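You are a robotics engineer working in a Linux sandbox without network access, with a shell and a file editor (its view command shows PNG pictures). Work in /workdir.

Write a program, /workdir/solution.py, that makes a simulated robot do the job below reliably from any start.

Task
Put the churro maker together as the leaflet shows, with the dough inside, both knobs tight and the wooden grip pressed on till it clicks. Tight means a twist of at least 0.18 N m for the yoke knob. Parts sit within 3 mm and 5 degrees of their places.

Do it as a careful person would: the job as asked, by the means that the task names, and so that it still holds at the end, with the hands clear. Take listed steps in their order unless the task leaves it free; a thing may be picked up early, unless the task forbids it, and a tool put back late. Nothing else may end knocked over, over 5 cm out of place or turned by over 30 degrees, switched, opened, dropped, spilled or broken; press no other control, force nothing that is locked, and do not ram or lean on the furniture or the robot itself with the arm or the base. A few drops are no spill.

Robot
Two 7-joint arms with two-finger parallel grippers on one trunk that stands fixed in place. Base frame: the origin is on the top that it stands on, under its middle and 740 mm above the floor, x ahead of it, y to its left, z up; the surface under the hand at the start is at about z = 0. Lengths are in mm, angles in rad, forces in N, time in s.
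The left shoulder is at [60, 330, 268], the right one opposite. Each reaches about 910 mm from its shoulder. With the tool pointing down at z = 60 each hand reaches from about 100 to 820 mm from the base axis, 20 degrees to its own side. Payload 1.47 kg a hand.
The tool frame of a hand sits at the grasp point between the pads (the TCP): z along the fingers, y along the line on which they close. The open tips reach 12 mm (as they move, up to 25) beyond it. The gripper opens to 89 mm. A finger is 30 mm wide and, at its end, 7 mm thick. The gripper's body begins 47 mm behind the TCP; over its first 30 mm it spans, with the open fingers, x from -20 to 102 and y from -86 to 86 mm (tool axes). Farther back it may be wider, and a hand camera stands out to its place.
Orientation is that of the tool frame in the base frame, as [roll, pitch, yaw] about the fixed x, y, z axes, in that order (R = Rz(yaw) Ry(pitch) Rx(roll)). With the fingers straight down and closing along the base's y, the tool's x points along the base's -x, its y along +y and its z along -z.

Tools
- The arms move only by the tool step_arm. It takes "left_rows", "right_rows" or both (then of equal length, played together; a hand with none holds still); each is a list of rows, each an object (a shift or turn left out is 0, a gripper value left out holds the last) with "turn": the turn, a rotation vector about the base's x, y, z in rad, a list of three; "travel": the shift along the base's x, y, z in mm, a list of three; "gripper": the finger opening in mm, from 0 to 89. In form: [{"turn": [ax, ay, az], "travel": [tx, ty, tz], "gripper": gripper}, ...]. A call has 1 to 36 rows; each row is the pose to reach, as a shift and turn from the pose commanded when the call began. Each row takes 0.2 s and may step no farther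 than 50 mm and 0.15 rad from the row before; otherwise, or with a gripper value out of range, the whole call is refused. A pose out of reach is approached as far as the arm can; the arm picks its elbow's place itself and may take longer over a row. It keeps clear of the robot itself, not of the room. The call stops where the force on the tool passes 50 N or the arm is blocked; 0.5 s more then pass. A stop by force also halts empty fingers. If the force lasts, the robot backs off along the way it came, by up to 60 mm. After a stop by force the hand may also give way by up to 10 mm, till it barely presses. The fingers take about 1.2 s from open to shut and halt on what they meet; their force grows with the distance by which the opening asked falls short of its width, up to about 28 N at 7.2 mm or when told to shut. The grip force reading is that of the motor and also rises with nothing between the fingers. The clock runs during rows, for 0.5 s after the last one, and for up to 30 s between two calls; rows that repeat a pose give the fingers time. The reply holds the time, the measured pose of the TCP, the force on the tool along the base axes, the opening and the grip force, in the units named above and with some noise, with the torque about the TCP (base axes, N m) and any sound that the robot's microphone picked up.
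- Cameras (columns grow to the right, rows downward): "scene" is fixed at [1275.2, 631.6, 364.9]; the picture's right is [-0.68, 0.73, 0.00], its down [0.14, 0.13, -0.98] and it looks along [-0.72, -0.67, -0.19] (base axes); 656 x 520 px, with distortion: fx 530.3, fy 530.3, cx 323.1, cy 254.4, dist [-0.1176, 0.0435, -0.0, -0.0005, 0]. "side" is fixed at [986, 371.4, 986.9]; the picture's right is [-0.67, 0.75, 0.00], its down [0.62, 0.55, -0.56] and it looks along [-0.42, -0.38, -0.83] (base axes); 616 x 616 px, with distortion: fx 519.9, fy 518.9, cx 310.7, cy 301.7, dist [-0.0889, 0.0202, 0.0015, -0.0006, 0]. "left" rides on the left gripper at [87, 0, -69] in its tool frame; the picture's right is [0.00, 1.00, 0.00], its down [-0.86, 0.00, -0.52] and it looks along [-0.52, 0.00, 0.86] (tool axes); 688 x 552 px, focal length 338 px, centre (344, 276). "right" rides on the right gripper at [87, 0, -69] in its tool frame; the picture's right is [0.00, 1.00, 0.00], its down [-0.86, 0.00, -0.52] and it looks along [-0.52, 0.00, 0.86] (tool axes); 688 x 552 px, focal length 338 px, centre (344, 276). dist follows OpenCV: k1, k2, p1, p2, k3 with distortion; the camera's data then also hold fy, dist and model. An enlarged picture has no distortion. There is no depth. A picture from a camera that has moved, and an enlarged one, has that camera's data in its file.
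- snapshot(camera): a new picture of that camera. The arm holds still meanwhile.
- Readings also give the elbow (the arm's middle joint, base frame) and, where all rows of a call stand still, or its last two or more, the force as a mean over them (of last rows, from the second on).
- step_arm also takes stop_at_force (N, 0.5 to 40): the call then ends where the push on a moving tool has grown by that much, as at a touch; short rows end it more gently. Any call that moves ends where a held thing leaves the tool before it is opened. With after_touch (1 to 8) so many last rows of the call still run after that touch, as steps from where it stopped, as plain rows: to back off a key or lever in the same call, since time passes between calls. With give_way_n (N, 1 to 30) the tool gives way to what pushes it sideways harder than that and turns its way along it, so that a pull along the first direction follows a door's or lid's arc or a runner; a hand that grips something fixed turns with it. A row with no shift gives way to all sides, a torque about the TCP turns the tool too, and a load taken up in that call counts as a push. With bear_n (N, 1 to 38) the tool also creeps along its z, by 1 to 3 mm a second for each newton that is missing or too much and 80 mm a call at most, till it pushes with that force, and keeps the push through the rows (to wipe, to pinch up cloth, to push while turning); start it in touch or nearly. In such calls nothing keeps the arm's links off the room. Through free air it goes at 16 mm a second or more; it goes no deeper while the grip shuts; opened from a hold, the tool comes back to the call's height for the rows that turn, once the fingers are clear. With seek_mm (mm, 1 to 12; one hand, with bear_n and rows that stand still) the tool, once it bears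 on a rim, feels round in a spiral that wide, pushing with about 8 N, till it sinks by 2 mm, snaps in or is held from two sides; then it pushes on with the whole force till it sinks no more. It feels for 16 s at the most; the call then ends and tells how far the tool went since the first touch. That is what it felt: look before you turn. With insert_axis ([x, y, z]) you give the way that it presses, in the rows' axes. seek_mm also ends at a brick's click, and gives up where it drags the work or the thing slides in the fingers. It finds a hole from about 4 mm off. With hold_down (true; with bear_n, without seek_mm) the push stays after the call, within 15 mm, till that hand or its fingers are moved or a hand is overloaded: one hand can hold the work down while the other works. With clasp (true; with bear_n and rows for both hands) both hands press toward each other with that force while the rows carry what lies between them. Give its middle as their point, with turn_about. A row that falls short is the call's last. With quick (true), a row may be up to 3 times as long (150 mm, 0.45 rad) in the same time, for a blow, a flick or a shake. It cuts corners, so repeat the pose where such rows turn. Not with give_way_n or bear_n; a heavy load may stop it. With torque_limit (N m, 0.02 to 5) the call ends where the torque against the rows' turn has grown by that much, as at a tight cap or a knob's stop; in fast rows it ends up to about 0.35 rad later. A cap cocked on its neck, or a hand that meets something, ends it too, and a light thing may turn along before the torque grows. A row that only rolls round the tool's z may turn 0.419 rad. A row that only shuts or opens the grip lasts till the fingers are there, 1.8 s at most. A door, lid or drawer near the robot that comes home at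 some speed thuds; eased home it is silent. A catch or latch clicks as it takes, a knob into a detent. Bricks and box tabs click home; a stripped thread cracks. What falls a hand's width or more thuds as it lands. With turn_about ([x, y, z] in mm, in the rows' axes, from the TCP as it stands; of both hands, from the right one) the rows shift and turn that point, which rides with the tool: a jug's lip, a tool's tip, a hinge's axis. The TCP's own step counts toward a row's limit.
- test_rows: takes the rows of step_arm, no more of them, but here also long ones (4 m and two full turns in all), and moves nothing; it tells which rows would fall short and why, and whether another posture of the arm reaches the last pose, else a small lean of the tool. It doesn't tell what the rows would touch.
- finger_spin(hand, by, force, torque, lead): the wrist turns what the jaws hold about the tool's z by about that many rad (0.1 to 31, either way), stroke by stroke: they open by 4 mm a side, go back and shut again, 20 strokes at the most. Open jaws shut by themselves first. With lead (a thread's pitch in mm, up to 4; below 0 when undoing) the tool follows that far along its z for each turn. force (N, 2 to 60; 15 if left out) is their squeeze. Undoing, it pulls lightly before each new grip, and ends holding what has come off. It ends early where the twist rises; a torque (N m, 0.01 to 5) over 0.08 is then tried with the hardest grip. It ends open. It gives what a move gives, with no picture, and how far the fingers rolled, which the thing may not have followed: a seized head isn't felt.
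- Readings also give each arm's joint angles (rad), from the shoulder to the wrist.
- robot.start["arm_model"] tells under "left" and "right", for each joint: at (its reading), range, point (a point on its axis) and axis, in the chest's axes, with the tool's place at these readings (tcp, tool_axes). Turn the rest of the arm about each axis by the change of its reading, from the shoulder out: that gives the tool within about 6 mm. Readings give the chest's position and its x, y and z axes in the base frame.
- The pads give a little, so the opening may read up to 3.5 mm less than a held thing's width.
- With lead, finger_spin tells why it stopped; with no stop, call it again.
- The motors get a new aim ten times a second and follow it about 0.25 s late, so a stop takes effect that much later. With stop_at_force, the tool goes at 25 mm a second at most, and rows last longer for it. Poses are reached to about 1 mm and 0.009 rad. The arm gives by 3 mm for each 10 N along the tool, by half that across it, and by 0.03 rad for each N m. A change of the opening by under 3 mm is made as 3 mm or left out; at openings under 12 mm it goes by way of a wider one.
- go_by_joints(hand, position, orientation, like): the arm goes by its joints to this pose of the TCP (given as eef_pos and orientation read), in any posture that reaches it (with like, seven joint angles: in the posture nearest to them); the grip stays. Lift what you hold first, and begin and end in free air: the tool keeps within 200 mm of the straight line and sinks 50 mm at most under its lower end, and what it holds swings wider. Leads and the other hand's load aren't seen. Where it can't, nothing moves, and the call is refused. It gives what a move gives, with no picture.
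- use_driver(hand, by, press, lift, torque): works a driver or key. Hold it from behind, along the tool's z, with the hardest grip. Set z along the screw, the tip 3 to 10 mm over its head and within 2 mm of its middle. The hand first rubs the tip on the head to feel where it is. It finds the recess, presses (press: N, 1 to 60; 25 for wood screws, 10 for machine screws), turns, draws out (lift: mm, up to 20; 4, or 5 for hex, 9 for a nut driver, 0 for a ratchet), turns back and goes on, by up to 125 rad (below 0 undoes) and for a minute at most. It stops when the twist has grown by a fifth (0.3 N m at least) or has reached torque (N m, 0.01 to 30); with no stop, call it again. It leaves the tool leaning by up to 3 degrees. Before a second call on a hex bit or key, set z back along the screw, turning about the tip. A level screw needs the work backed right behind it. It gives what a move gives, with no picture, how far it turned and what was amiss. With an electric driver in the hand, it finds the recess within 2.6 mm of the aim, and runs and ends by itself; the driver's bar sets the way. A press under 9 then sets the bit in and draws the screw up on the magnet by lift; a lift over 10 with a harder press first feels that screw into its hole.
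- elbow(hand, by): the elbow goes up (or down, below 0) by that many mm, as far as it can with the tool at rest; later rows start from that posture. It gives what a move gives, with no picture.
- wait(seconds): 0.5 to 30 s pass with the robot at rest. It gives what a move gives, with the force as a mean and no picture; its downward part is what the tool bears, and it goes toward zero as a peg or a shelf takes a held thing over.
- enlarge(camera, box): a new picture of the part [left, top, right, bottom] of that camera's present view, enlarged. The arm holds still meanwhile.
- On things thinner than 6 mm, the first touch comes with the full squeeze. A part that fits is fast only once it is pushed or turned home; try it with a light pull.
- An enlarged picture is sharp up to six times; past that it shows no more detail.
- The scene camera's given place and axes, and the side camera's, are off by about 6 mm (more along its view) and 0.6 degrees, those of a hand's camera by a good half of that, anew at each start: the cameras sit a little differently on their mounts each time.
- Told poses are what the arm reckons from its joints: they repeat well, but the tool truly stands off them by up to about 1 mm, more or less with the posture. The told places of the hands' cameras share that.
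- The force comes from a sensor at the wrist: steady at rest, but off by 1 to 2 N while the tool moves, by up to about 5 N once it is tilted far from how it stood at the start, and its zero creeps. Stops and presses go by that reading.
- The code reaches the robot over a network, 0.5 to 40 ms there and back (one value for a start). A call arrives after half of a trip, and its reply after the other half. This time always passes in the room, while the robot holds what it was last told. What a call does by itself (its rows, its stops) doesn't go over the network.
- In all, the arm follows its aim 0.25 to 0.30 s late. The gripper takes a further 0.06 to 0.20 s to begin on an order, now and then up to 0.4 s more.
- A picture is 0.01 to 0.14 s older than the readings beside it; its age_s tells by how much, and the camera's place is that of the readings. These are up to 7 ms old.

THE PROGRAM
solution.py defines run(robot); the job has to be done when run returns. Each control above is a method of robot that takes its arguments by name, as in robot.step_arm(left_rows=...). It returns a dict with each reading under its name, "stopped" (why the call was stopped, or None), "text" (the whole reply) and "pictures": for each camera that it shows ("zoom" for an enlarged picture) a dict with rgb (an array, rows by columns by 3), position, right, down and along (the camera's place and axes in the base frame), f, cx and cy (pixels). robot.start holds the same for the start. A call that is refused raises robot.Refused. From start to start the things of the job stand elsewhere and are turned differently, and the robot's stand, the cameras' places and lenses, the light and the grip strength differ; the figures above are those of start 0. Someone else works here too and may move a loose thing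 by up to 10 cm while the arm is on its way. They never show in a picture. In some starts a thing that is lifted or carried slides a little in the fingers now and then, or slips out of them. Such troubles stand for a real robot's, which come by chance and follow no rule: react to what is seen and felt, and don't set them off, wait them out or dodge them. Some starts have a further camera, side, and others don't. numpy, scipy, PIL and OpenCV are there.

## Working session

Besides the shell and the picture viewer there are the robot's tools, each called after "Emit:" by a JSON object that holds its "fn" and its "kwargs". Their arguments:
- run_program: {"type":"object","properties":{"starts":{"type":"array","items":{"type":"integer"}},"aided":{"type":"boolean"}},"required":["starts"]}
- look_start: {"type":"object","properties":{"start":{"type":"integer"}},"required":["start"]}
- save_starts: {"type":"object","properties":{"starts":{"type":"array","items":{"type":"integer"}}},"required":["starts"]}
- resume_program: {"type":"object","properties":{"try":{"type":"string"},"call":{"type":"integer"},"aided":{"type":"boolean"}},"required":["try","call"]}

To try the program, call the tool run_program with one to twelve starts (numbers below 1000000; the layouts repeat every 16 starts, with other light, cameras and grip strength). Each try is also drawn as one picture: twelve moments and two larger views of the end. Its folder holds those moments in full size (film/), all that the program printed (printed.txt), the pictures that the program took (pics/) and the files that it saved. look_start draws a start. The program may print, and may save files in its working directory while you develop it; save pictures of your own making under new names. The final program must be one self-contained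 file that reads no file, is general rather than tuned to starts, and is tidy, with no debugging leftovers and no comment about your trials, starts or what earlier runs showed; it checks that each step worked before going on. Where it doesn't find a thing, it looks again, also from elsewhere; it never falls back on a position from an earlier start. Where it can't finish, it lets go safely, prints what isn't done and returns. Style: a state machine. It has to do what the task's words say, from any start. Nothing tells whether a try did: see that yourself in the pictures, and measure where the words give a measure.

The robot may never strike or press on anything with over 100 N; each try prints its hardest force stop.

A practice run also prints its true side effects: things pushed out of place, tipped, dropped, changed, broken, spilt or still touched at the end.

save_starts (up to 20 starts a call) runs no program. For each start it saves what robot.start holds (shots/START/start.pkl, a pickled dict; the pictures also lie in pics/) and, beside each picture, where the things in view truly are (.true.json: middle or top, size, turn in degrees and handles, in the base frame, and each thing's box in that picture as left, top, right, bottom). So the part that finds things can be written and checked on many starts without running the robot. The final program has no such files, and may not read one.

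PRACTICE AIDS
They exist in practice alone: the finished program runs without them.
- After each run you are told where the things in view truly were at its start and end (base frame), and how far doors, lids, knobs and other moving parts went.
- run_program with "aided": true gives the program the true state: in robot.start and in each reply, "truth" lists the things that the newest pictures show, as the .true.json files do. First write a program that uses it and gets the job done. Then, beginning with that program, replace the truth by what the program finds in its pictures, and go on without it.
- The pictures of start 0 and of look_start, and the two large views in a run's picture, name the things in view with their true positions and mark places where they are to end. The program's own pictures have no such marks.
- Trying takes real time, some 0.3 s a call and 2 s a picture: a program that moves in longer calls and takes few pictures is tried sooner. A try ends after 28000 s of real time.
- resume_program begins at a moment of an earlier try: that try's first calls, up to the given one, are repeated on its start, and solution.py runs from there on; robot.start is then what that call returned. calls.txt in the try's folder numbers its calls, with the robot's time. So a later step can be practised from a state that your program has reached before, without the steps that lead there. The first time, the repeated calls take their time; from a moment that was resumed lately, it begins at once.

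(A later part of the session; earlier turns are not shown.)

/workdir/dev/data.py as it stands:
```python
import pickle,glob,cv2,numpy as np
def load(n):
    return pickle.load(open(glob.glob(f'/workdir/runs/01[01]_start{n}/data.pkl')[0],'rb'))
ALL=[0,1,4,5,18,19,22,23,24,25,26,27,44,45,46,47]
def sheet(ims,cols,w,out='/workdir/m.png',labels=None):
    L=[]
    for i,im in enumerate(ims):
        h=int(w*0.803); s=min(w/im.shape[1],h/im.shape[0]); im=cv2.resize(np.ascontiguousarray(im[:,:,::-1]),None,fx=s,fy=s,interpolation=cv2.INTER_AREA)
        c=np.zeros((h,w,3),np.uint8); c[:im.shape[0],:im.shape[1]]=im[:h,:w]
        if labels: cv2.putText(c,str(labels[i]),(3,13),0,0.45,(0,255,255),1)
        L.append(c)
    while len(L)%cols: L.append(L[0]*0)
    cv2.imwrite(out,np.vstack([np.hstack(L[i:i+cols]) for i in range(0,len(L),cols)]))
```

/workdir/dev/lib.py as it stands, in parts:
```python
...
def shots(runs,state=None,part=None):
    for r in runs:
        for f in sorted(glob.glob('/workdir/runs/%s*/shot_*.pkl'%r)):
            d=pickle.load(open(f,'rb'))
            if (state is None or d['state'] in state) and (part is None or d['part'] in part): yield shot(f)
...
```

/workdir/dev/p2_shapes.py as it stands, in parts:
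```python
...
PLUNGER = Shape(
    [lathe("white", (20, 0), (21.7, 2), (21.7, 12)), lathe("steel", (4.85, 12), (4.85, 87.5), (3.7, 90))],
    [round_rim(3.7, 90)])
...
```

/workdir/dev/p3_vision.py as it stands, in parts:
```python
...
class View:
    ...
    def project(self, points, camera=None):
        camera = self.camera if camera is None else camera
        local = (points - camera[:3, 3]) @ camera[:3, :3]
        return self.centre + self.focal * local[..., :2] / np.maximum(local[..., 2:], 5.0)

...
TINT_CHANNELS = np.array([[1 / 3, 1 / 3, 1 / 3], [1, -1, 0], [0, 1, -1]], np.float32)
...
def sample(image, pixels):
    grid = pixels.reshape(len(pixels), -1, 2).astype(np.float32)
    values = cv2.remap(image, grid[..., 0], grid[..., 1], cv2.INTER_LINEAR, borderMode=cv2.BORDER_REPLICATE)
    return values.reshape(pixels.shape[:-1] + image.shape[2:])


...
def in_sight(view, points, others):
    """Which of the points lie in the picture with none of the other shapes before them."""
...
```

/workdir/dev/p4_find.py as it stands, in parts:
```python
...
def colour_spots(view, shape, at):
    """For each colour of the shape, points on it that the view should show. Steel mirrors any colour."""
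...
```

```bash
cd /workdir/dev; grep . ../runs/032_start107/printed.txt | grep -n -B6 "no longer" | cut -c1-220 | sed -n 1,30p; cat fits.py
```

```text
161-[ 536.0 #262 cpu 234] GRASP plunger left 
162-    test: left hand would fall short: row 17, 18, 19, 20, 21 (row 17: the arm would meet the other arm; short by 47.0 mm and 0.0 rad; another posture of the arm reaches t
163-    test: left hand would fall short: row 17, 18, 19, 20, 21 (row 17: the arm would meet the other arm; short by 51.0 mm and 0.0 rad; another posture of the arm reaches t
164-    test: left hand would fall short: row 17, 18, 19, 20, 21 (row 17: the arm would meet the other arm; short by 47.0 mm and 0.0 rad; another posture of the arm reaches t
165-    test: left hand would fall short: row 17, 18, 19, 20, 21 (row 17: the arm would meet the other arm; short by 51.0 mm and 0.0 rad; another posture of the arm reaches t
166-    fit_031 plunger 0.13 [381.  -69.6  35.7] tilt 78.0 yaw 52 | in tool [-36.5  -0.5  91.6] tilt 57.0 yaw -18 | true err [-0.3 -0.1  0.4] tilt 102
167:GRASP: the plunger is no longer where it was
--
172-    search plunger [(0.59, [355.0, -104.0, 26.0], 104), (0.59, [354.0, -105.0, 26.0], 102), (0.58, [353.0, -103.0, 26.0], 102)]
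173-    search plunger [(0.62, [354.0, -104.0, 26.0], 104), (0.57, [355.0, -105.0, 26.0], 102), (0.34, [568.0, -392.0, 14.0], 102)]
174-    search plunger [(0.64, [353.0, -103.0, 26.0], 102), (0.64, [353.0, -103.0, 26.0], 102), (0.6, [353.0, -103.0, 27.0], 101)]
175-    at [381.  -69.2  35.7] tilt 78.0 yaw 51  | true err [-0.8  0.6  0.4] tilt 102
176-[ 630.1 #305 cpu 258] GRASP plunger left 
177-    fit_032 plunger 0.13 [381.  -69.6  35.7] tilt 78.0 yaw 52 | in tool [-36.   -0.3  91.5] tilt 57.3 yaw 1 | true err [-0.3 -0.2  0.4] tilt 102
178:GRASP: the plunger is no longer where it was
--
182-    search plunger [(0.47, [354.0, -104.0, 26.0], 102), (0.47, [355.0, -105.0, 29.0], 106), (0.44, [355.0, -104.0, 26.0], 101)]
183-    search plunger [(0.63, [354.0, -104.0, 25.0], 104), (0.63, [354.0, -104.0, 25.0], 104), (0.63, [354.0, -104.0, 25.0], 104)]
184-    search plunger [(0.64, [353.0, -103.0, 26.0], 102), (0.64, [353.0, -103.0, 26.0], 102), (0.6, [353.0, -103.0, 27.0], 101)]
185-    at [380.8 -69.3  35.7] tilt 78.0 yaw 51  | true err [-0.9  0.6  0.4] tilt 102
186-[ 701.8 #338 cpu 274] GRASP plunger left 
187-    fit_033 plunger 0.14 [381.1 -69.3  35.7] tilt 78.0 yaw 52 | in tool [-36.1  -0.1  91.5] tilt 57.1 yaw 0 | true err [-0.1  0.1  0.4] tilt 102
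188:GRASP: the plunger is no longer where it was
--
192-    search plunger [(0.59, [353.0, -103.0, 26.0], 102), (0.58, [353.0, -103.0, 27.0], 104), (0.5, [355.0, -104.0, 26.0], 102)]
193-    search plunger [(0.61, [354.0, -104.0, 25.0], 104), (0.61, [354.0, -104.0, 25.0], 104), (0.61, [354.0, -104.0, 25.0], 104)]
194-    search plunger [(0.63, [353.0, -104.0, 26.0], 102), (0.63, [353.0, -104.0, 26.0], 102), (0.6, [353.0, -104.0, 27.0], 101)]
195-    at [380.8 -69.5  35.7] tilt 78.0 yaw 51  | true err [-1.   0.4  0.4] tilt 102
196-[ 773.4 #371 cpu 289] GRASP plunger left 
197-    fit_034 plunger 0.14 [380.4 -70.2  35.7] tilt 78.0 yaw 52 | in tool [-35.5  -0.4  91. ] tilt 57.1 yaw 1 | true err [-0.7 -0.8  0.4] tilt 102
import sys,glob,cv2
from data import sheet
d=glob.glob('/workdir/runs/'+sys.argv[1]+'*')[0]
F=sorted(glob.glob(d+'/fit_*.jpg'))
if len(sys.argv)>2:
    want=[]
    for a in sys.argv[2:]:
        want+=list(range(int(a.split('-')[0]),int(a.split('-')[-1])+1))
    F=[f for f in F if int(f.split('fit_')[1][:3]) in want]
cols=1 if len(F)==1 else 2 if len(F)<=4 else 3 if len(F)<=9 else 5
sheet([cv2.imread(f)[:,:,::-1] for f in F],cols,{1:688,2:688,3:560,5:380}[cols],labels=[f.split('fit_')[1][:-4] for f in F])
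```

```bash
cd /workdir/dev; python fits.py 032_start107 31; cat > x.py <<'E'
from lib import *
np.set_printoptions(precision=2,suppress=True,linewidth=200)
for d in islice(shots(['032_start107'],['grasp'],['plunger']),1,3):
    v=d['view']; at=[a for n,a,_ in d['parts'] if n=='plunger'][0]
    for c,spots in colour_spots(v,PLUNGER,at):
        spots=spots[in_sight(v,spots,[v.fingers])]
        t=(sample(v.log,v.project(spots))-v.lens.wood)@TINT_CHANNELS.T
        print(c,len(spots),np.percentile(t,[10,50,90],axis=0))
E
OMP_NUM_THREADS=1 python x.py
```

```text
white 39 [[ 0.37 -0.16 -0.29]
 [ 0.44 -0.14 -0.26]
 [ 0.53 -0.13 -0.25]]
white 33 [[-0.72 -0.05 -0.15]
 [-0.38 -0.04 -0.13]
 [-0.28  0.02 -0.06]]
```

View /workdir/m.png

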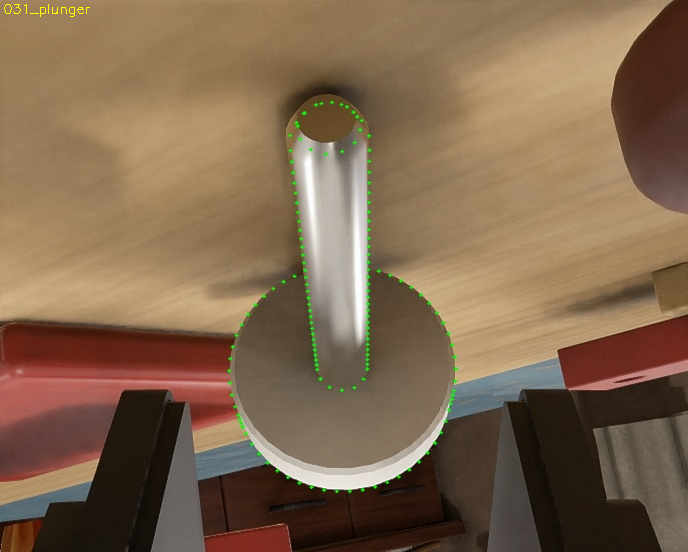

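```bash
cd /workdir/dev; grep . ../runs/032_start102/printed.txt | awk '/INJECTED/{c++} c>=1' | grep -v "fit_\|NEXT_PART" | grep -n "" | sed -n '1,200p' | grep -A45 -m1 "no way to take the knob" | cut -c1-260; echo ======; grep . ../runs/032_start109/printed.txt | grep -A14 "INSERT dough" | cut -c1-200 | tail -32
```

```text
13:GRASP: there is no way to take the knob
14:[ 465.5 #229 cpu 171] RECOVER knob right [-1.1 -0.3  1.4  2.2  0.3  1.  -2. ]
15:[ 482.0 #234 cpu 171] LOCATE knob right [-1.8 -0.9  0.6  2.3  0.4  1.6 -0.5]
16:    search knob [(0.7, [471.0, -188.0, 23.0], 180), (0.65, [470.0, -188.0, 23.0], 177), (0.46, [470.0, -189.0, 15.0], 22)]
17:    at [ 470.6 -188.2   33. ] tilt 0.0 yaw -173  | true err [-0.4 -1.2 -0.5] tilt 180
18:[ 494.4 #244 cpu 177] GRASP knob left 
19:GRASP: there is no way to take the knob
20:[ 494.4 #244 cpu 177] RECOVER knob left [ 0.   0.4  0.9  2.1 -0.8  0.3 -0.5]
21:[ 509.9 #248 cpu 177] LOCATE knob left [-2.7  1.1  2.5  2.3 -0.6  1.8  0.8]
22:    search knob [(0.67, [470.0, -187.0, 23.0], 180), (0.62, [471.0, -187.0, 23.0], 179), (0.47, [471.0, -189.0, 13.0], 25)]
23:    at [ 470.4 -187.2   33. ] tilt 0.0 yaw 173  | true err [-0.6 -0.2 -0.5] tilt 180
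24:[ 520.8 #258 cpu 184] GRASP knob right 
25:GRASP: there is no way to take the knob
26:[ 520.8 #258 cpu 184] RECOVER knob right [-1.2 -0.5  1.4  2.2  0.5  1.  -2.2]
27:[ 537.2 #263 cpu 184] LOCATE knob right [-1.9 -1.   0.6  2.3  0.5  1.7 -0.6]
28:    search knob [(0.7, [471.0, -188.0, 23.0], 180), (0.65, [470.0, -188.0, 23.0], 177), (0.48, [472.0, -190.0, 13.0], 25)]
29:    search knob [(0.67, [471.0, -187.0, 23.0], 180), (0.62, [470.0, -187.0, 22.0], 179), (0.47, [469.0, -188.0, 13.0], 25)]
30:    at [ 470.6 -187.1   33. ] tilt 0.0 yaw 171  | true err [-0.4 -0.1 -0.5] tilt 180
31:[ 570.0 #283 cpu 196] GRASP knob right 
32:    test: right hand would fall short: row 23, 24, 25, 26, 27, 28, 29, 30, 31 (row 23: joint 2, 7 at its end (1 is at the shoulder); short by 2.0 mm and 0.96 rad; another
33:    test: right hand would fall short: row 23, 24, 25, 26, 27, 28, 29, 30, 31 (row 23: joint 2, 7 at its end (1 is at the shoulder); short by 2.0 mm and 0.96 rad; another
34:GRASP: there is no way to take the knob
35:[ 570.0 #285 cpu 196] RECOVER knob right [-1.3 -0.7  1.4  2.2  0.7  1.1 -2.3]
36:[ 586.4 #290 cpu 196] LOCATE knob right [-2.  -1.   0.6  2.3  0.5  1.7 -0.7]
37:    search knob [(0.67, [471.0, -187.0, 23.0], 180), (0.62, [471.0, -187.0, 23.0], 179), (0.49, [470.0, -188.0, 11.0], 0)]
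38:    search knob [(0.7, [471.0, -188.0, 23.0], 180), (0.65, [470.0, -189.0, 23.0], 178), (0.49, [471.0, -190.0, 13.0], 25)]
39:    search knob [(0.66, [471.0, -187.0, 23.0], 180), (0.62, [470.0, -187.0, 22.0], 178), (0.45, [469.0, -188.0, 13.0], 25)]
40:    search knob [(0.69, [471.0, -188.0, 23.0], 180), (0.64, [470.0, -188.0, 23.0], 178), (0.48, [470.0, -189.0, 15.0], 23)]
41:    search knob [(0.68, [471.0, -187.0, 22.0], 180), (0.63, [471.0, -187.0, 22.0], 178), (0.44, [469.0, -189.0, 13.0], 25)]
42:    search knob [(0.7, [471.0, -188.0, 23.0], 180), (0.65, [470.0, -188.0, 23.0], 178), (0.46, [472.0, -189.0, 13.0], 25)]
43:    at [ 470.7 -188.1   33. ] tilt 0.0 yaw 171  | true err [-0.3 -1.1 -0.5] tilt 180
44:[ 704.8 #351 cpu 234] GRASP knob left 
45:GRASP: there is no way to take the knob
46:[ 704.8 #351 cpu 234] RECOVER knob left [-0.3  0.7  1.3  2.1 -1.3  0.6 -0.2]
47:RECOVER: the arm fell short of its goal
48:[ 716.0 #356 cpu 234] RECOVER knob left [-0.5  0.7  1.5  2.1 -1.1  0.7 -0.3]
49:RECOVER: the arm fell short of its goal
50:[ 720.3 #361 cpu 234] RECOVER knob left [-0.5  0.7  1.5  2.1 -1.1  0.7 -0.3]
51:RECOVER: the arm fell short of its goal
52:[ 724.6 #366 cpu 234] RECOVER knob left [-0.5  0.7  1.5  2.1 -1.1  0.7 -0.3]
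53:RECOVER: the arm fell short of its goal
54:[ 729.0 #371 cpu 234] GIVE_UP knob left 
55:[ 730.7 #373 cpu 234] FINISH knob left 
56:FINISH: the arm fell short of its goal
57:Not done: knob, knob, grip
======
[ 406.9 #199 cpu 160] INSERT dough right 
    fit_047 dough 0.89 [510.6 -55.3 175.8] tilt 0.2 yaw 39 | in tool [ 0.1 -0.2 62.1] tilt 0.1 yaw 0 | true err [ 0.7 -0.3 -0.2] tilt 0
    fit_048 dough 0.93 [511.2 -54.8 176.2] tilt 0.1 yaw 39 | in tool [ 0.9 -0.2 61.7] tilt 0.2 yaw 0 | true err [1.2 0.1 0.2] tilt 0
    fit_049 barrel 0.92 [510.  -55.8  72.3] tilt 0.0 yaw -0 | in tool [ -0.5  -0.  165.6] tilt 0.1 yaw 40 | true err [ 1.   0.2 -0.6] tilt 0
    #203 step_arm p [511.0, -55.0, 184.7] F [0.0, -0.4, -0.2] T [0.06, 0.0, 0.0] w 36.0 sq 1.5 []
[ 413.9 #203 cpu 160] RELEASE dough right 
[ 417.2 #205 cpu 160] VERIFY dough right 
    fit_050 dough 0.62 [508.8 -54.4  72. ] tilt 0.0 yaw -0 | in tool [ -1.8  -2.1 147.9] tilt 0.6 yaw 40 | true err [ 1.8 -1.4 -0. ] tilt 0
    fit_051 dough 0.65 [508.7 -54.1  71.8] tilt 0.8 yaw -0 | in tool [ -1.7  -2.4 148.1] tilt 1.2 yaw 40 | true err [ 1.9 -1.4 -0.2] tilt 0
[ 417.2 #206 cpu 160] NEXT_PART dough right 
[ 417.2 #206 cpu 160] LOCATE plunger right [ 1.   0.2 -0.5  1.8  0.1  1.1 -0.2]
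    search plunger [(0.83, [323.0, -63.0, 57.0], 0), (0.32, [312.0, -57.0, 61.0], 19), (0.31, [317.0, -73.0, 61.0], 19)]
    at [322.7 -62.8  12. ] tilt 0.0 yaw 6  | true err [ 0.7  0.2 -0. ] tilt 0
[ 425.6 #214 cpu 166] GRASP plunger right 
    fit_052 plunger 0.86 [322.9 -62.6  12. ] tilt 0.0 yaw 10 | in tool [  0.1   0.4 129.7] tilt 0.2 yaw 44 | true err [ 0.9  0.4 -0. ] tilt 0
```

```bash
cd /workdir/dev; for r in 99 100 102 104 107 109 110 111; do echo "== $r"; grep . ../runs/032_start$r/printed.txt | grep -A7 "^    INJECTED" | grep "INJECTED drop at\|RECOVER\|search" | cut -c1-150; done
```

```text
== 99
    INJECTED drop at [494.5, 40.6, 208.4]
[ 204.6 #92 cpu 97] RECOVER barrel right [ 0.5  0.4  0.3  1.6 -0.1  1.2 -0.1]
    search barrel [(0.57, [420.0, 115.0, 35.0], 92), (0.57, [420.0, 115.0, 35.0], 88), (0.54, [420.0, 115.0, 37.0], 90)]
    search barrel [(0.52, [420.0, 114.0, 37.0], 90), (0.52, [419.0, 114.0, 37.0], 90), (0.51, [419.0, 114.0, 38.0], 87)]
== 100
    INJECTED drop at [495.8, -131.1, 185.3]
[ 130.8 #45 cpu 86] RECOVER nozzle right [ 0.1 -0.   0.2  2.2  0.4  0.8 -0.8]
    search nozzle [(0.57, [470.0, -140.0, 32.0], 48), (0.57, [470.0, -141.0, 31.0], 46), (0.56, [470.0, -141.0, 31.0], 46)]
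    search nozzle [(0.57, [470.0, -141.0, 33.0], 50), (0.57, [470.0, -142.0, 32.0], 48), (0.55, [471.0, -141.0, 33.0], 46)]
    INJECTED drop at [530.6, 34.2, 195.0]
[ 350.5 #166 cpu 142] RECOVER dough right [-1.7 -0.7  2.1  1.5  0.6  1.3 -0.6]
    search dough [(0.71, [488.0, 108.0, 32.0], 90), (0.71, [488.0, 108.0, 32.0], 90), (0.66, [488.0, 108.0, 30.0], 91)]
    search dough [(0.7, [487.0, 108.0, 31.0], 90), (0.7, [487.0, 108.0, 31.0], 90), (0.7, [487.0, 108.0, 31.0], 90)]
    INJECTED drop at [357.5, -16.7, 180.8]
[ 566.7 #294 cpu 194] RECOVER knob right [-0.5 -0.2  1.3  2.3  0.3  1.  -0.4]
    search knob [(0.6, [335.0, -24.0, 23.0], 0), (0.6, [334.0, -27.0, 19.0], 16), (0.56, [334.0, -25.0, 19.0], 2)]
    search knob [(0.66, [335.0, -24.0, 22.0], 0), (0.58, [335.0, -25.0, 21.0], 1), (0.53, [334.0, -25.0, 21.0], 9)]
    INJECTED drop at [510.1, -56.0, 286.8]
[1020.2 #379 cpu 215] RECOVER grip right [ 0.4  0.2  0.2  1.7 -0.   1.3 -0.5]
== 102
    INJECTED drop at [476.2, -115.4, 260.8]
[ 359.6 #191 cpu 118] RECOVER knob left [ 0.4  0.6  0.6  1.3 -0.3  1.4 -0. ]
    search knob [(0.54, [471.0, -189.0, 23.0], 180), (0.51, [471.0, -189.0, 24.0], 179), (0.47, [469.0, -189.0, 13.0], 25)]
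    search knob [(0.51, [468.0, -186.0, 23.0], 180), (0.49, [468.0, -186.0, 24.0], 179), (0.42, [470.0, -187.0, 18.0], 22)]
== 104
    INJECTED drop at [462.3, -98.9, 272.1]
[ 322.6 #164 cpu 127] RECOVER plunger right [ 0.7 -0.  -0.2  2.  -0.   1.2 -0.3]
    search plunger [(0.76, [472.0, -273.0, 12.0], 105), (0.76, [472.0, -273.0, 12.0], 105), (0.76, [472.0, -273.0, 12.0], 105)]
    search plunger [(0.65, [471.0, -273.0, 11.0], 104), (0.65, [471.0, -273.0, 11.0], 104), (0.6, [472.0, -272.0, 14.0], 102)]
== 107
    INJECTED drop at [626.4, -119.7, 217.8]
[ 129.4 #45 cpu 80] RECOVER nozzle right [ 0.3  0.5  0.   1.4 -0.   1.2 -0.2]
    search nozzle [(0.71, [629.0, -114.0, 33.0], 46), (0.71, [629.0, -114.0, 33.0], 46), (0.71, [628.0, -114.0, 31.0], 46)]
    search nozzle [(0.72, [628.0, -114.0, 33.0], 46), (0.72, [628.0, -114.0, 33.0], 46), (0.7, [628.0, -114.0, 32.0], 46)]
    INJECTED drop at [509.1, -54.9, 241.7]
[ 344.6 #169 cpu 129] RECOVER dough left [-0.1  0.8  1.3  1.4 -0.8  1.5  0.3]
    INJECTED drop at [394.1, -59.2, 272.9]
[ 464.8 #219 cpu 216] RECOVER plunger right [ 0.1 -0.2  0.5  2.1  0.1  1.2 -0.3]
    search plunger [(0.61, [323.0, -112.0, 26.0], 102), (0.61, [323.0, -112.0, 26.0], 102), (0.57, [324.0, -112.0, 25.0], 103)]
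    search plunger [(0.63, [323.0, -110.0, 23.0], 104), (0.63, [323.0, -110.0, 23.0], 104), (0.56, [322.0, -110.0, 26.0], 102)]
== 109
    INJECTED drop at [540.6, -73.0, 256.4]
[ 131.7 #45 cpu 84] RECOVER nozzle right [ 0.5  0.2 -0.   1.7  0.   1.2 -0. ]
    search nozzle [(0.65, [533.0, -223.0, 17.0], 45), (0.62, [534.0, -222.0, 21.0], 46), (0.47, [530.0, -224.0, 19.0], 49)]
    search nozzle [(0.75, [534.0, -222.0, 19.0], 46), (0.75, [534.0, -222.0, 19.0], 46), (0.62, [534.0, -221.0, 21.0], 46)]
    INJECTED drop at [323.0, -62.6, 206.6]
[ 441.9 #223 cpu 167] RECOVER plunger right [ 1.2 -0.3 -0.4  2.4 -0.1  1.  -0. ]
    search plunger [(0.56, [389.0, -10.0, 22.0], 105), (0.56, [389.0, -10.0, 22.0], 105), (0.56, [389.0, -10.0, 22.0], 105)]
    search plunger [(0.58, [388.0, -10.0, 26.0], 102), (0.58, [389.0, -10.0, 28.0], 105), (0.58, [389.0, -10.0, 28.0], 105)]
    search plunger [(0.64, [388.0, -9.0, 24.0], 105), (0.64, [388.0, -9.0, 24.0], 104), (0.61, [388.0, -8.0, 26.0], 102)]
    INJECTED drop at [411.9, -10.3, 250.8]
[ 690.4 #380 cpu 218] RECOVER yoke left [-0.1  0.1  0.9  1.9 -0.1  1.2  0.8]
    search yoke [(0.71, [400.0, -8.0, 26.0], 9), (0.71, [400.0, -8.0, 26.0], 9), (0.71, [400.0, -8.0, 26.0], 9)]
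    search yoke [(0.74, [400.0, -8.0, 27.0], 9), (0.74, [399.0, -8.0, 27.0], 9), (0.74, [400.0, -8.0, 27.0], 9)]
    INJECTED drop at [142.1, -88.6, 170.1]
[ 973.5 #458 cpu 241] RECOVER knob left [ 0.8 -0.1  0.6  2.3  0.1  0.9  0.3]
    search knob [(0.48, [53.0, -84.0, 10.0], 180), (0.44, [53.0, -84.0, 11.0], 178), (0.35, [56.0, -87.0, 9.0], 25)]
    search knob [(0.54, [52.0, -83.0, 11.0], 180), (0.49, [55.0, -83.0, 14.0], 178), (0.46, [62.0, -81.0, 10.0], 0)]
== 110
    INJECTED drop at [559.9, -102.6, 232.1]
[ 130.4 #45 cpu 84] RECOVER nozzle right [ 0.3  0.3  0.1  1.7 -0.   1.2 -0.3]
    search nozzle [(0.75, [574.0, -112.0, 34.0], 0), (0.6, [576.0, -116.0, 35.0], 20), (0.53, [575.0, -110.0, 35.0], 20)]
    search nozzle [(0.87, [574.0, -113.0, 34.0], 0), (0.5, [574.0, -116.0, 35.0], 20), (0.48, [571.0, -112.0, 35.0], 20)]
== 111
    INJECTED drop at [485.4, -161.3, 185.3]
[ 115.6 #42 cpu 84] RECOVER nozzle left [ 0.4  0.8  0.7  1.2 -0.5  1.3  0.2]
    search nozzle [(0.58, [494.0, -162.0, 33.0], 46), (0.57, [494.0, -162.0, 33.0], 46), (0.57, [494.0, -162.0, 31.0], 47)]
    search nozzle [(0.62, [495.0, -163.0, 35.0], 44), (0.61, [495.0, -162.0, 35.0], 43), (0.61, [493.0, -163.0, 33.0], 46)]
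    INJECTED drop at [511.4, -54.3, 269.3]
[ 383.8 #199 cpu 145] RECOVER plunger left [-0.1  0.8  1.3  1.3 -0.7  1.5  0.2]
```

```bash
cd /workdir/dev; python - <<'E'
import pickle,glob,numpy as np
d=pickle.load(open(glob.glob('/workdir/shots/*/start.pkl')[0],'rb'))
for h in ('left','right'):
    m=d['arm_model'][h]
    print(h, {k:v for k,v in m.items() if k!='joints'} if isinstance(m,dict) else '')
    for j in (m['joints'] if isinstance(m,dict) and 'joints' in m else m): print('  ',j)
E
sed -n '349,362p' ../runs/032_start102/calls.txt; grep . ../runs/032_start102/printed.txt | grep -A14 "704.8 #351 cpu 234. RECOVER" | cut -c1-200;  grep . ../runs/032_start109/printed.txt | grep -B22 "INSERT dough" | grep -v fit_ | cut -c1-150 | head -40;  grep . ../runs/032_start109/printed.txt | grep "^    frame" | cut -c1-100
```

```text
left {'at': [1.07425, -0.49079, -0.42115, 2.18637, -0.196, 1.41162, -2.41187], 'range': [[-3.05433, 3.05433], [-2.02458, 2.05949], [-3.05433, 3.05433], [-0.05236, 3.15905], [-3.05433, 3.05433], [-1.65806, 3.10669], [-3.05433, 3.05433]], 'point': [[60.0, 330.0, 0.0], [60.0, 330.0, 0.0], [-5.8, 451.4, 258.4], [33.2, 424.5, 281.0], [304.4, 202.4, 302.0], [304.4, 202.4, 302.0], [361.0, 151.7, 205.0]], 'axis': [[0.0, 0.0, -1.0], [0.8792, 0.4764, 0.0], [0.2246, -0.4144, -0.882], [0.6307, 0.7518, -0.1927], [-0.7362, 0.6581, 0.158], [0.6664, 0.7456, -0.0004], [0.0, 0.0006, 1.0]], 'slides': [False, False, False, False, False, False, False], 'tcp': [361.1, 151.6, 55.2], 'tool_axes': [[-1.0, -0.0004, 0.0], [-0.0004, 1.0, -0.0006], [0.0, -0.0006, -1.0]]}
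   at
   range
   point
   axis
   slides
   tcp
   tool_axes
right {'at': [1.3542, -0.63722, -0.82659, 2.24973, -0.46181, 1.37829, -2.41065], 'range': [[-3.05433, 3.05433], [-2.02458, 2.05949], [-3.05433, 3.05433], [-0.05236, 3.15905], [-3.05433, 3.05433], [-1.65806, 3.10669], [-3.05433, 3.05433]], 'point': [[60.0, -330.0, 0.0], [60.0, -330.0, 0.0], [22.5, -500.2, 235.5], [66.4, -480.6, 256.7], [349.5, -272.9, 259.3], [349.5, -272.9, 259.3], [406.1, -222.1, 162.3]], 'axis': [[0.0, 0.0, 1.0], [-0.9766, 0.2149, 0.0], [-0.1278, -0.581, 0.8038], [-0.5346, 0.723, 0.4376], [0.7304, 0.6557, -0.1911], [-0.668, 0.7441, 0.0002], [0.0, 0.0002, -1.0]], 'slides': [False, False, False, False, False, False, False], 'tcp': [406.1, -222.1, 12.5], 'tool_axes': [[-1.0, -0.0006, 0.0], [-0.0006, 1.0, 0.0002], [0.0, 0.0002, -1.0]]}
   at
   range
   point
   axis
   slides
   tcp
   tool_axes
349 704.8 s step_arm
350 704.9 s snapshot
351 704.9 s enlarge
352 711.5 s wait
353 712.5 s step_arm
354 714.4 s step_arm
355 715.2 s step_arm
356 716.0 s step_arm
357 717.0 s wait
358 718.0 s step_arm
359 718.8 s step_arm
360 719.6 s step_arm
361 720.3 s step_arm
362 721.4 s wait
[ 704.8 #351 cpu 234] RECOVER knob left [-0.3  0.7  1.3  2.1 -1.3  0.6 -0.2]
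RECOVER: the arm fell short of its goal
[ 716.0 #356 cpu 234] RECOVER knob left [-0.5  0.7  1.5  2.1 -1.1  0.7 -0.3]
RECOVER: the arm fell short of its goal
[ 720.3 #361 cpu 234] RECOVER knob left [-0.5  0.7  1.5  2.1 -1.1  0.7 -0.3]
RECOVER: the arm fell short of its goal
[ 724.6 #366 cpu 234] RECOVER knob left [-0.5  0.7  1.5  2.1 -1.1  0.7 -0.3]
RECOVER: the arm fell short of its goal
[ 729.0 #371 cpu 234] GIVE_UP knob left 
[ 730.7 #373 cpu 234] FINISH knob left 
FINISH: the arm fell short of its goal
Not done: knob, knob, grip
    #178 step_arm p [510.7, -55.1, 175.0] F [-0.3, -0.4, -1.6] T [0.04, -0.02, 0.0] w 48.3 sq 27.9 ['stopped in row 14 (right hand): the force on the 
[ 376.8 #178 cpu 151] RELEASE barrel right 
[ 379.9 #180 cpu 151] VERIFY barrel right 
[ 379.9 #181 cpu 151] NEXT_PART barrel right 
[ 379.9 #181 cpu 151] LOCATE dough right [ 1.   0.3 -0.5  1.8  0.2  1.1 -0.3]
    search dough [(0.78, [503.0, 60.0, 41.0], 0), (0.36, [509.0, 60.0, 45.0], 20), (0.36, [509.0, 59.0, 45.0], 20)]
    at [502.8  60.3  12. ] tilt 0.0 yaw -6  | true err [0.8 0.3 0. ] tilt 0
[ 387.2 #189 cpu 158] GRASP dough right 
    #191 step_arm p [503.1, 60.4, 108.8] F [-0.2, -0.1, 0.3] T [0.02, -0.03, 0.0] w 54.9 sq 0.0 []
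    #193 step_arm p [502.2, 60.0, 99.1] F [-0.3, -0.3, 0.2] T [0.05, -0.04, 0.0] w 54.9 sq 0.1 []
    #194 step_arm p [502.3, 60.1, 73.9] F [-0.3, -0.2, 0.6] T [0.03, -0.05, 0.0] w 54.9 sq 0.0 []
    #195 step_arm p [502.4, 60.2, 74.1] F [-0.6, -0.3, 1.1] T [0.04, -0.08, 0.0] w 36.0 sq 1.7 []
    #196 wait p [502.4, 60.2, 74.1] F [-0.6, -0.5, 1.2] T [0.06, -0.08, 0.0] w 36.0 sq 2.5 []
    cost 5 hold [ 0.1  0.  62.1] tilt 0.1 yaw 0 w 36.0 sq 2.5 F [-0.6 -0.5  1.2]
[ 402.3 #196 cpu 159] LIFT dough right 
[ 403.6 #197 cpu 159] CARRY dough right 
[ 406.9 #199 cpu 160] INSERT dough right 
    frame [510.5 -55.1  12. ] tilt 0.0 yaw -0 [('nozzle', [649.0, -168.0, 34.0]), ('barrel', [821.0,
```

```bash
cd /workdir/dev; for f in ../runs/02[789]*/printed.txt ../runs/03*/printed.txt; do grep . $f | grep -A1 "VERIFY dough" | grep fit_ | sed "s|^|$(basename $(dirname $f))|" | sed 's/| in tool.*| true/true/' | cut -c1-130; done; python fits.py 032_start109 50
```

```text
027_start53    fit_005 dough 0.70 [511.4 -52.   72. ] tilt 0.0 yaw -0 true err [-0.6  0.  -0. ] tilt 0
027_start53    fit_008 dough 0.89 [509.2 -54.1  72. ] tilt 0.0 yaw -0 true err [-0.8 -0.1 -0. ] tilt 0
028_start64    fit_028 dough 0.64 [510.6 -55.3  72. ] tilt 0.0 yaw 1 true err [-0.4 -0.3 -0. ] tilt 0
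028_start65    fit_022 dough 0.93 [509.  -53.8  72. ] tilt 0.0 yaw 0 true err [-0.   0.2 -0. ] tilt 0
028_start72    fit_027 dough 0.92 [460.5 -52.1  72. ] tilt 0.0 yaw 0 true err [-0.5  0.9 -0. ] tilt 0
028_start74    fit_024 dough 0.78 [509.5 -57.   72. ] tilt 0.0 yaw 0 true err [ 0.5 -1.   0. ] tilt 0
028_start76    fit_017 dough 0.14 [460.4 -53.3  72. ] tilt 0.0 yaw -0 true err [ 0.4 -0.3 -0. ] tilt 0
028_start78    fit_022 dough 0.93 [460.9 -53.5  72. ] tilt 0.0 yaw 180 true err [-0.1  0.5 -0. ] tilt 0
029_start81    fit_031 dough 0.67 [513.3 -55.1  72. ] tilt 0.0 yaw 0 true err [-0.7 -0.1 -0. ] tilt 0
029_start81    fit_034 dough 0.95 [511.1 -56.4  72. ] tilt 0.0 yaw 0 true err [ 1.1 -0.4 -0. ] tilt 0
029_start82    fit_041 dough 0.81 [511.1 -53.3  72. ] tilt 0.0 yaw 0 true err [ 0.1 -0.3 -0. ] tilt 0
029_start83    fit_031 dough 0.58 [510.7 -55.2  72. ] tilt 0.0 yaw -0 true err [ 0.7  0.8 -0. ] tilt 0
029_start86    fit_022 dough 0.79 [510.5 -54.3  72. ] tilt 0.0 yaw -0 true err [ 0.5 -0.3 -0. ] tilt 0
029_start87    fit_027 dough 0.93 [513.9 -52.3  72. ] tilt 0.0 yaw 0 true err [-0.1 -0.3 -0. ] tilt 0
029_start87    fit_030 dough 0.92 [511.4 -53.6  72. ] tilt 0.0 yaw -0 true err [ 0.4  0.4 -0. ] tilt 0
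029_start89    fit_027 dough 0.94 [509.9 -55.2  72. ] tilt 0.0 yaw 0 true err [-0.1 -0.2 -0. ] tilt 0
029_start90    fit_022 dough 0.95 [513.8 -57.6  72. ] tilt 0.0 yaw 0 true err [ 0.8 -0.6  0. ] tilt 0
029_start90    fit_025 dough 0.93 [512.8 -56.3  72. ] tilt 0.0 yaw 0 true err [ 1.8 -0.3  0. ] tilt 0
029_start91    fit_022 dough 0.78 [510.9 -54.8  72. ] tilt 0.0 yaw 0 true err [-0.1  0.2 -0. ] tilt 0
029_start93    fit_022 dough 0.78 [512.8 -57.2  72. ] tilt 0.0 yaw -0 true err [ 0.8  0.8 -0. ] tilt 0
029_start93    fit_025 dough 0.90 [511.2 -56.3  72. ] tilt 0.0 yaw -0 true err [ 0.2 -0.3 -0. ] tilt 0
029_start95    fit_027 dough 0.93 [512.4 -54.   72. ] tilt 0.0 yaw -180 true err [ 0.4  0.  -0. ] tilt 0
032_start100    fit_043 dough 0.91 [512.3 -57.3  72. ] tilt 0.0 yaw -0 true err [ 0.3 -0.3 -0. ] tilt 0
032_start102    fit_022 dough 0.92 [509.3 -54.9  72. ] tilt 0.0 yaw -1 true err [-0.7  0.1 -0. ] tilt 0
032_start104    fit_027 dough 0.93 [461.2 -55.3  72. ] tilt 0.0 yaw 1 true err [ 0.2 -0.3 -0. ] tilt 0
032_start109    fit_050 dough 0.62 [508.8 -54.4  72. ] tilt 0.0 yaw -0 true err [ 1.8 -1.4 -0. ] tilt 0
032_start110    fit_023 dough 0.93 [459.2 -52.5  72. ] tilt 0.0 yaw 0 true err [ 0.2  0.5 -0. ] tilt 0
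032_start110    fit_026 dough 0.92 [460.4 -53.5  72. ] tilt 0.0 yaw 0 true err [0.4 0.5 0. ] tilt 0
032_start111    fit_030 dough 0.91 [512.1 -55.8  72. ] tilt 0.0 yaw -180 true err [1.1 0.2 0. ] tilt 0
032_start99    fit_033 dough 0.89 [512.  -54.7  72. ] tilt 0.0 yaw -0 true err [ 1.  -0.7 -0. ] tilt 0
```

View /workdir/m.png

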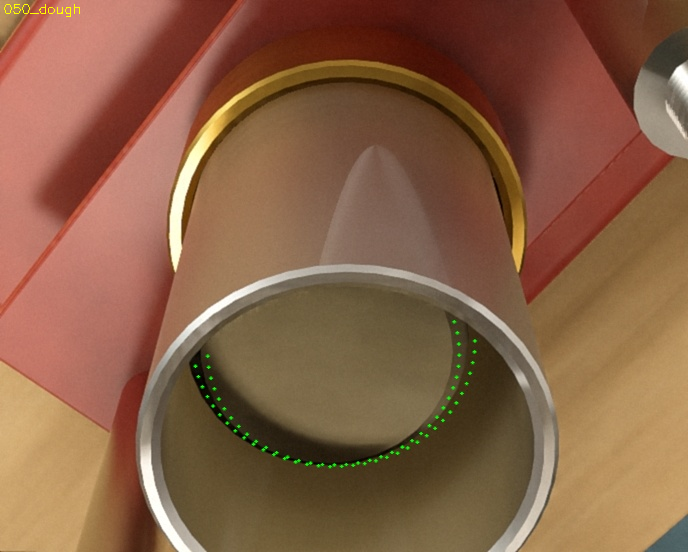

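```bash
cd /workdir/dev; cat > x.py <<'E'
from lib import *
np.set_printoptions(precision=2,suppress=True,linewidth=200)
S=[d for d in shots(['032_start111'],['locate'],['plunger']) if d['call']>199][:4]
for d in S: print(d['call'],d['tool'][:3,3],[t for t in d['truth'] if t['name']=='plunger'])
sheet([d['view'].rgb for d in S[:2]],2,688)
E
OMP_NUM_THREADS=1 python x.py; grep -h "LOCATE.* left \[" ../runs/032_*/printed.txt | sed 's/.*left//' | sort | uniq -c | sort -rn | head -8
```

```text
210 [456.   -7.8 222. ] [{'name': 'plunger', 'centre': [542.0, -38.0, 168.0], 'size': [43.0, 43.0, 90.0], 'yaw': 124.0, 'tilt': 64, 'foot_top_z': [125.0, 210.0]}]
213 [538.8  25.5 213.2] [{'name': 'plunger', 'centre': [542.0, -38.0, 168.0], 'size': [43.0, 43.0, 90.0], 'yaw': 124.0, 'tilt': 64, 'foot_top_z': [125.0, 210.0]}]
217 [330.1 -39.7 320.5] [{'name': 'plunger', 'centre': [542.0, -38.0, 168.0], 'size': [43.0, 43.0, 90.0], 'yaw': 124.0, 'tilt': 64, 'foot_top_z': [125.0, 210.0]}]
219 [540.2 -39.9 319.9] [{'name': 'plunger', 'centre': [542.0, -38.0, 168.0], 'size': [43.0, 43.0, 90.0], 'yaw': 124.0, 'tilt': 64, 'foot_top_z': [125.0, 210.0]}]
      2  [-1.  -0.7  0.1  2.4  0.1  1.5 -0.1]
      2  [-0.3 -0.8 -0.3  2.3 -0.2  1.5  0.3]
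      2  [-0.1  0.7  1.2  1.3 -0.7  1.5 -1.6]
      1  [-2.7  1.2  2.5  2.3 -0.6  1.8  0.8]
      1  [-2.7  1.1  2.5  2.3 -0.6  1.8  0.8]
      1  [-2.6  1.2  2.5  2.3 -0.7  1.9  0.9]
      1  [-1.8 -1.   1.8  1.2  1.   1.6  0. ]
      1  [-1.7 -0.6  2.2  1.5  0.5  1.3  0.4]
```

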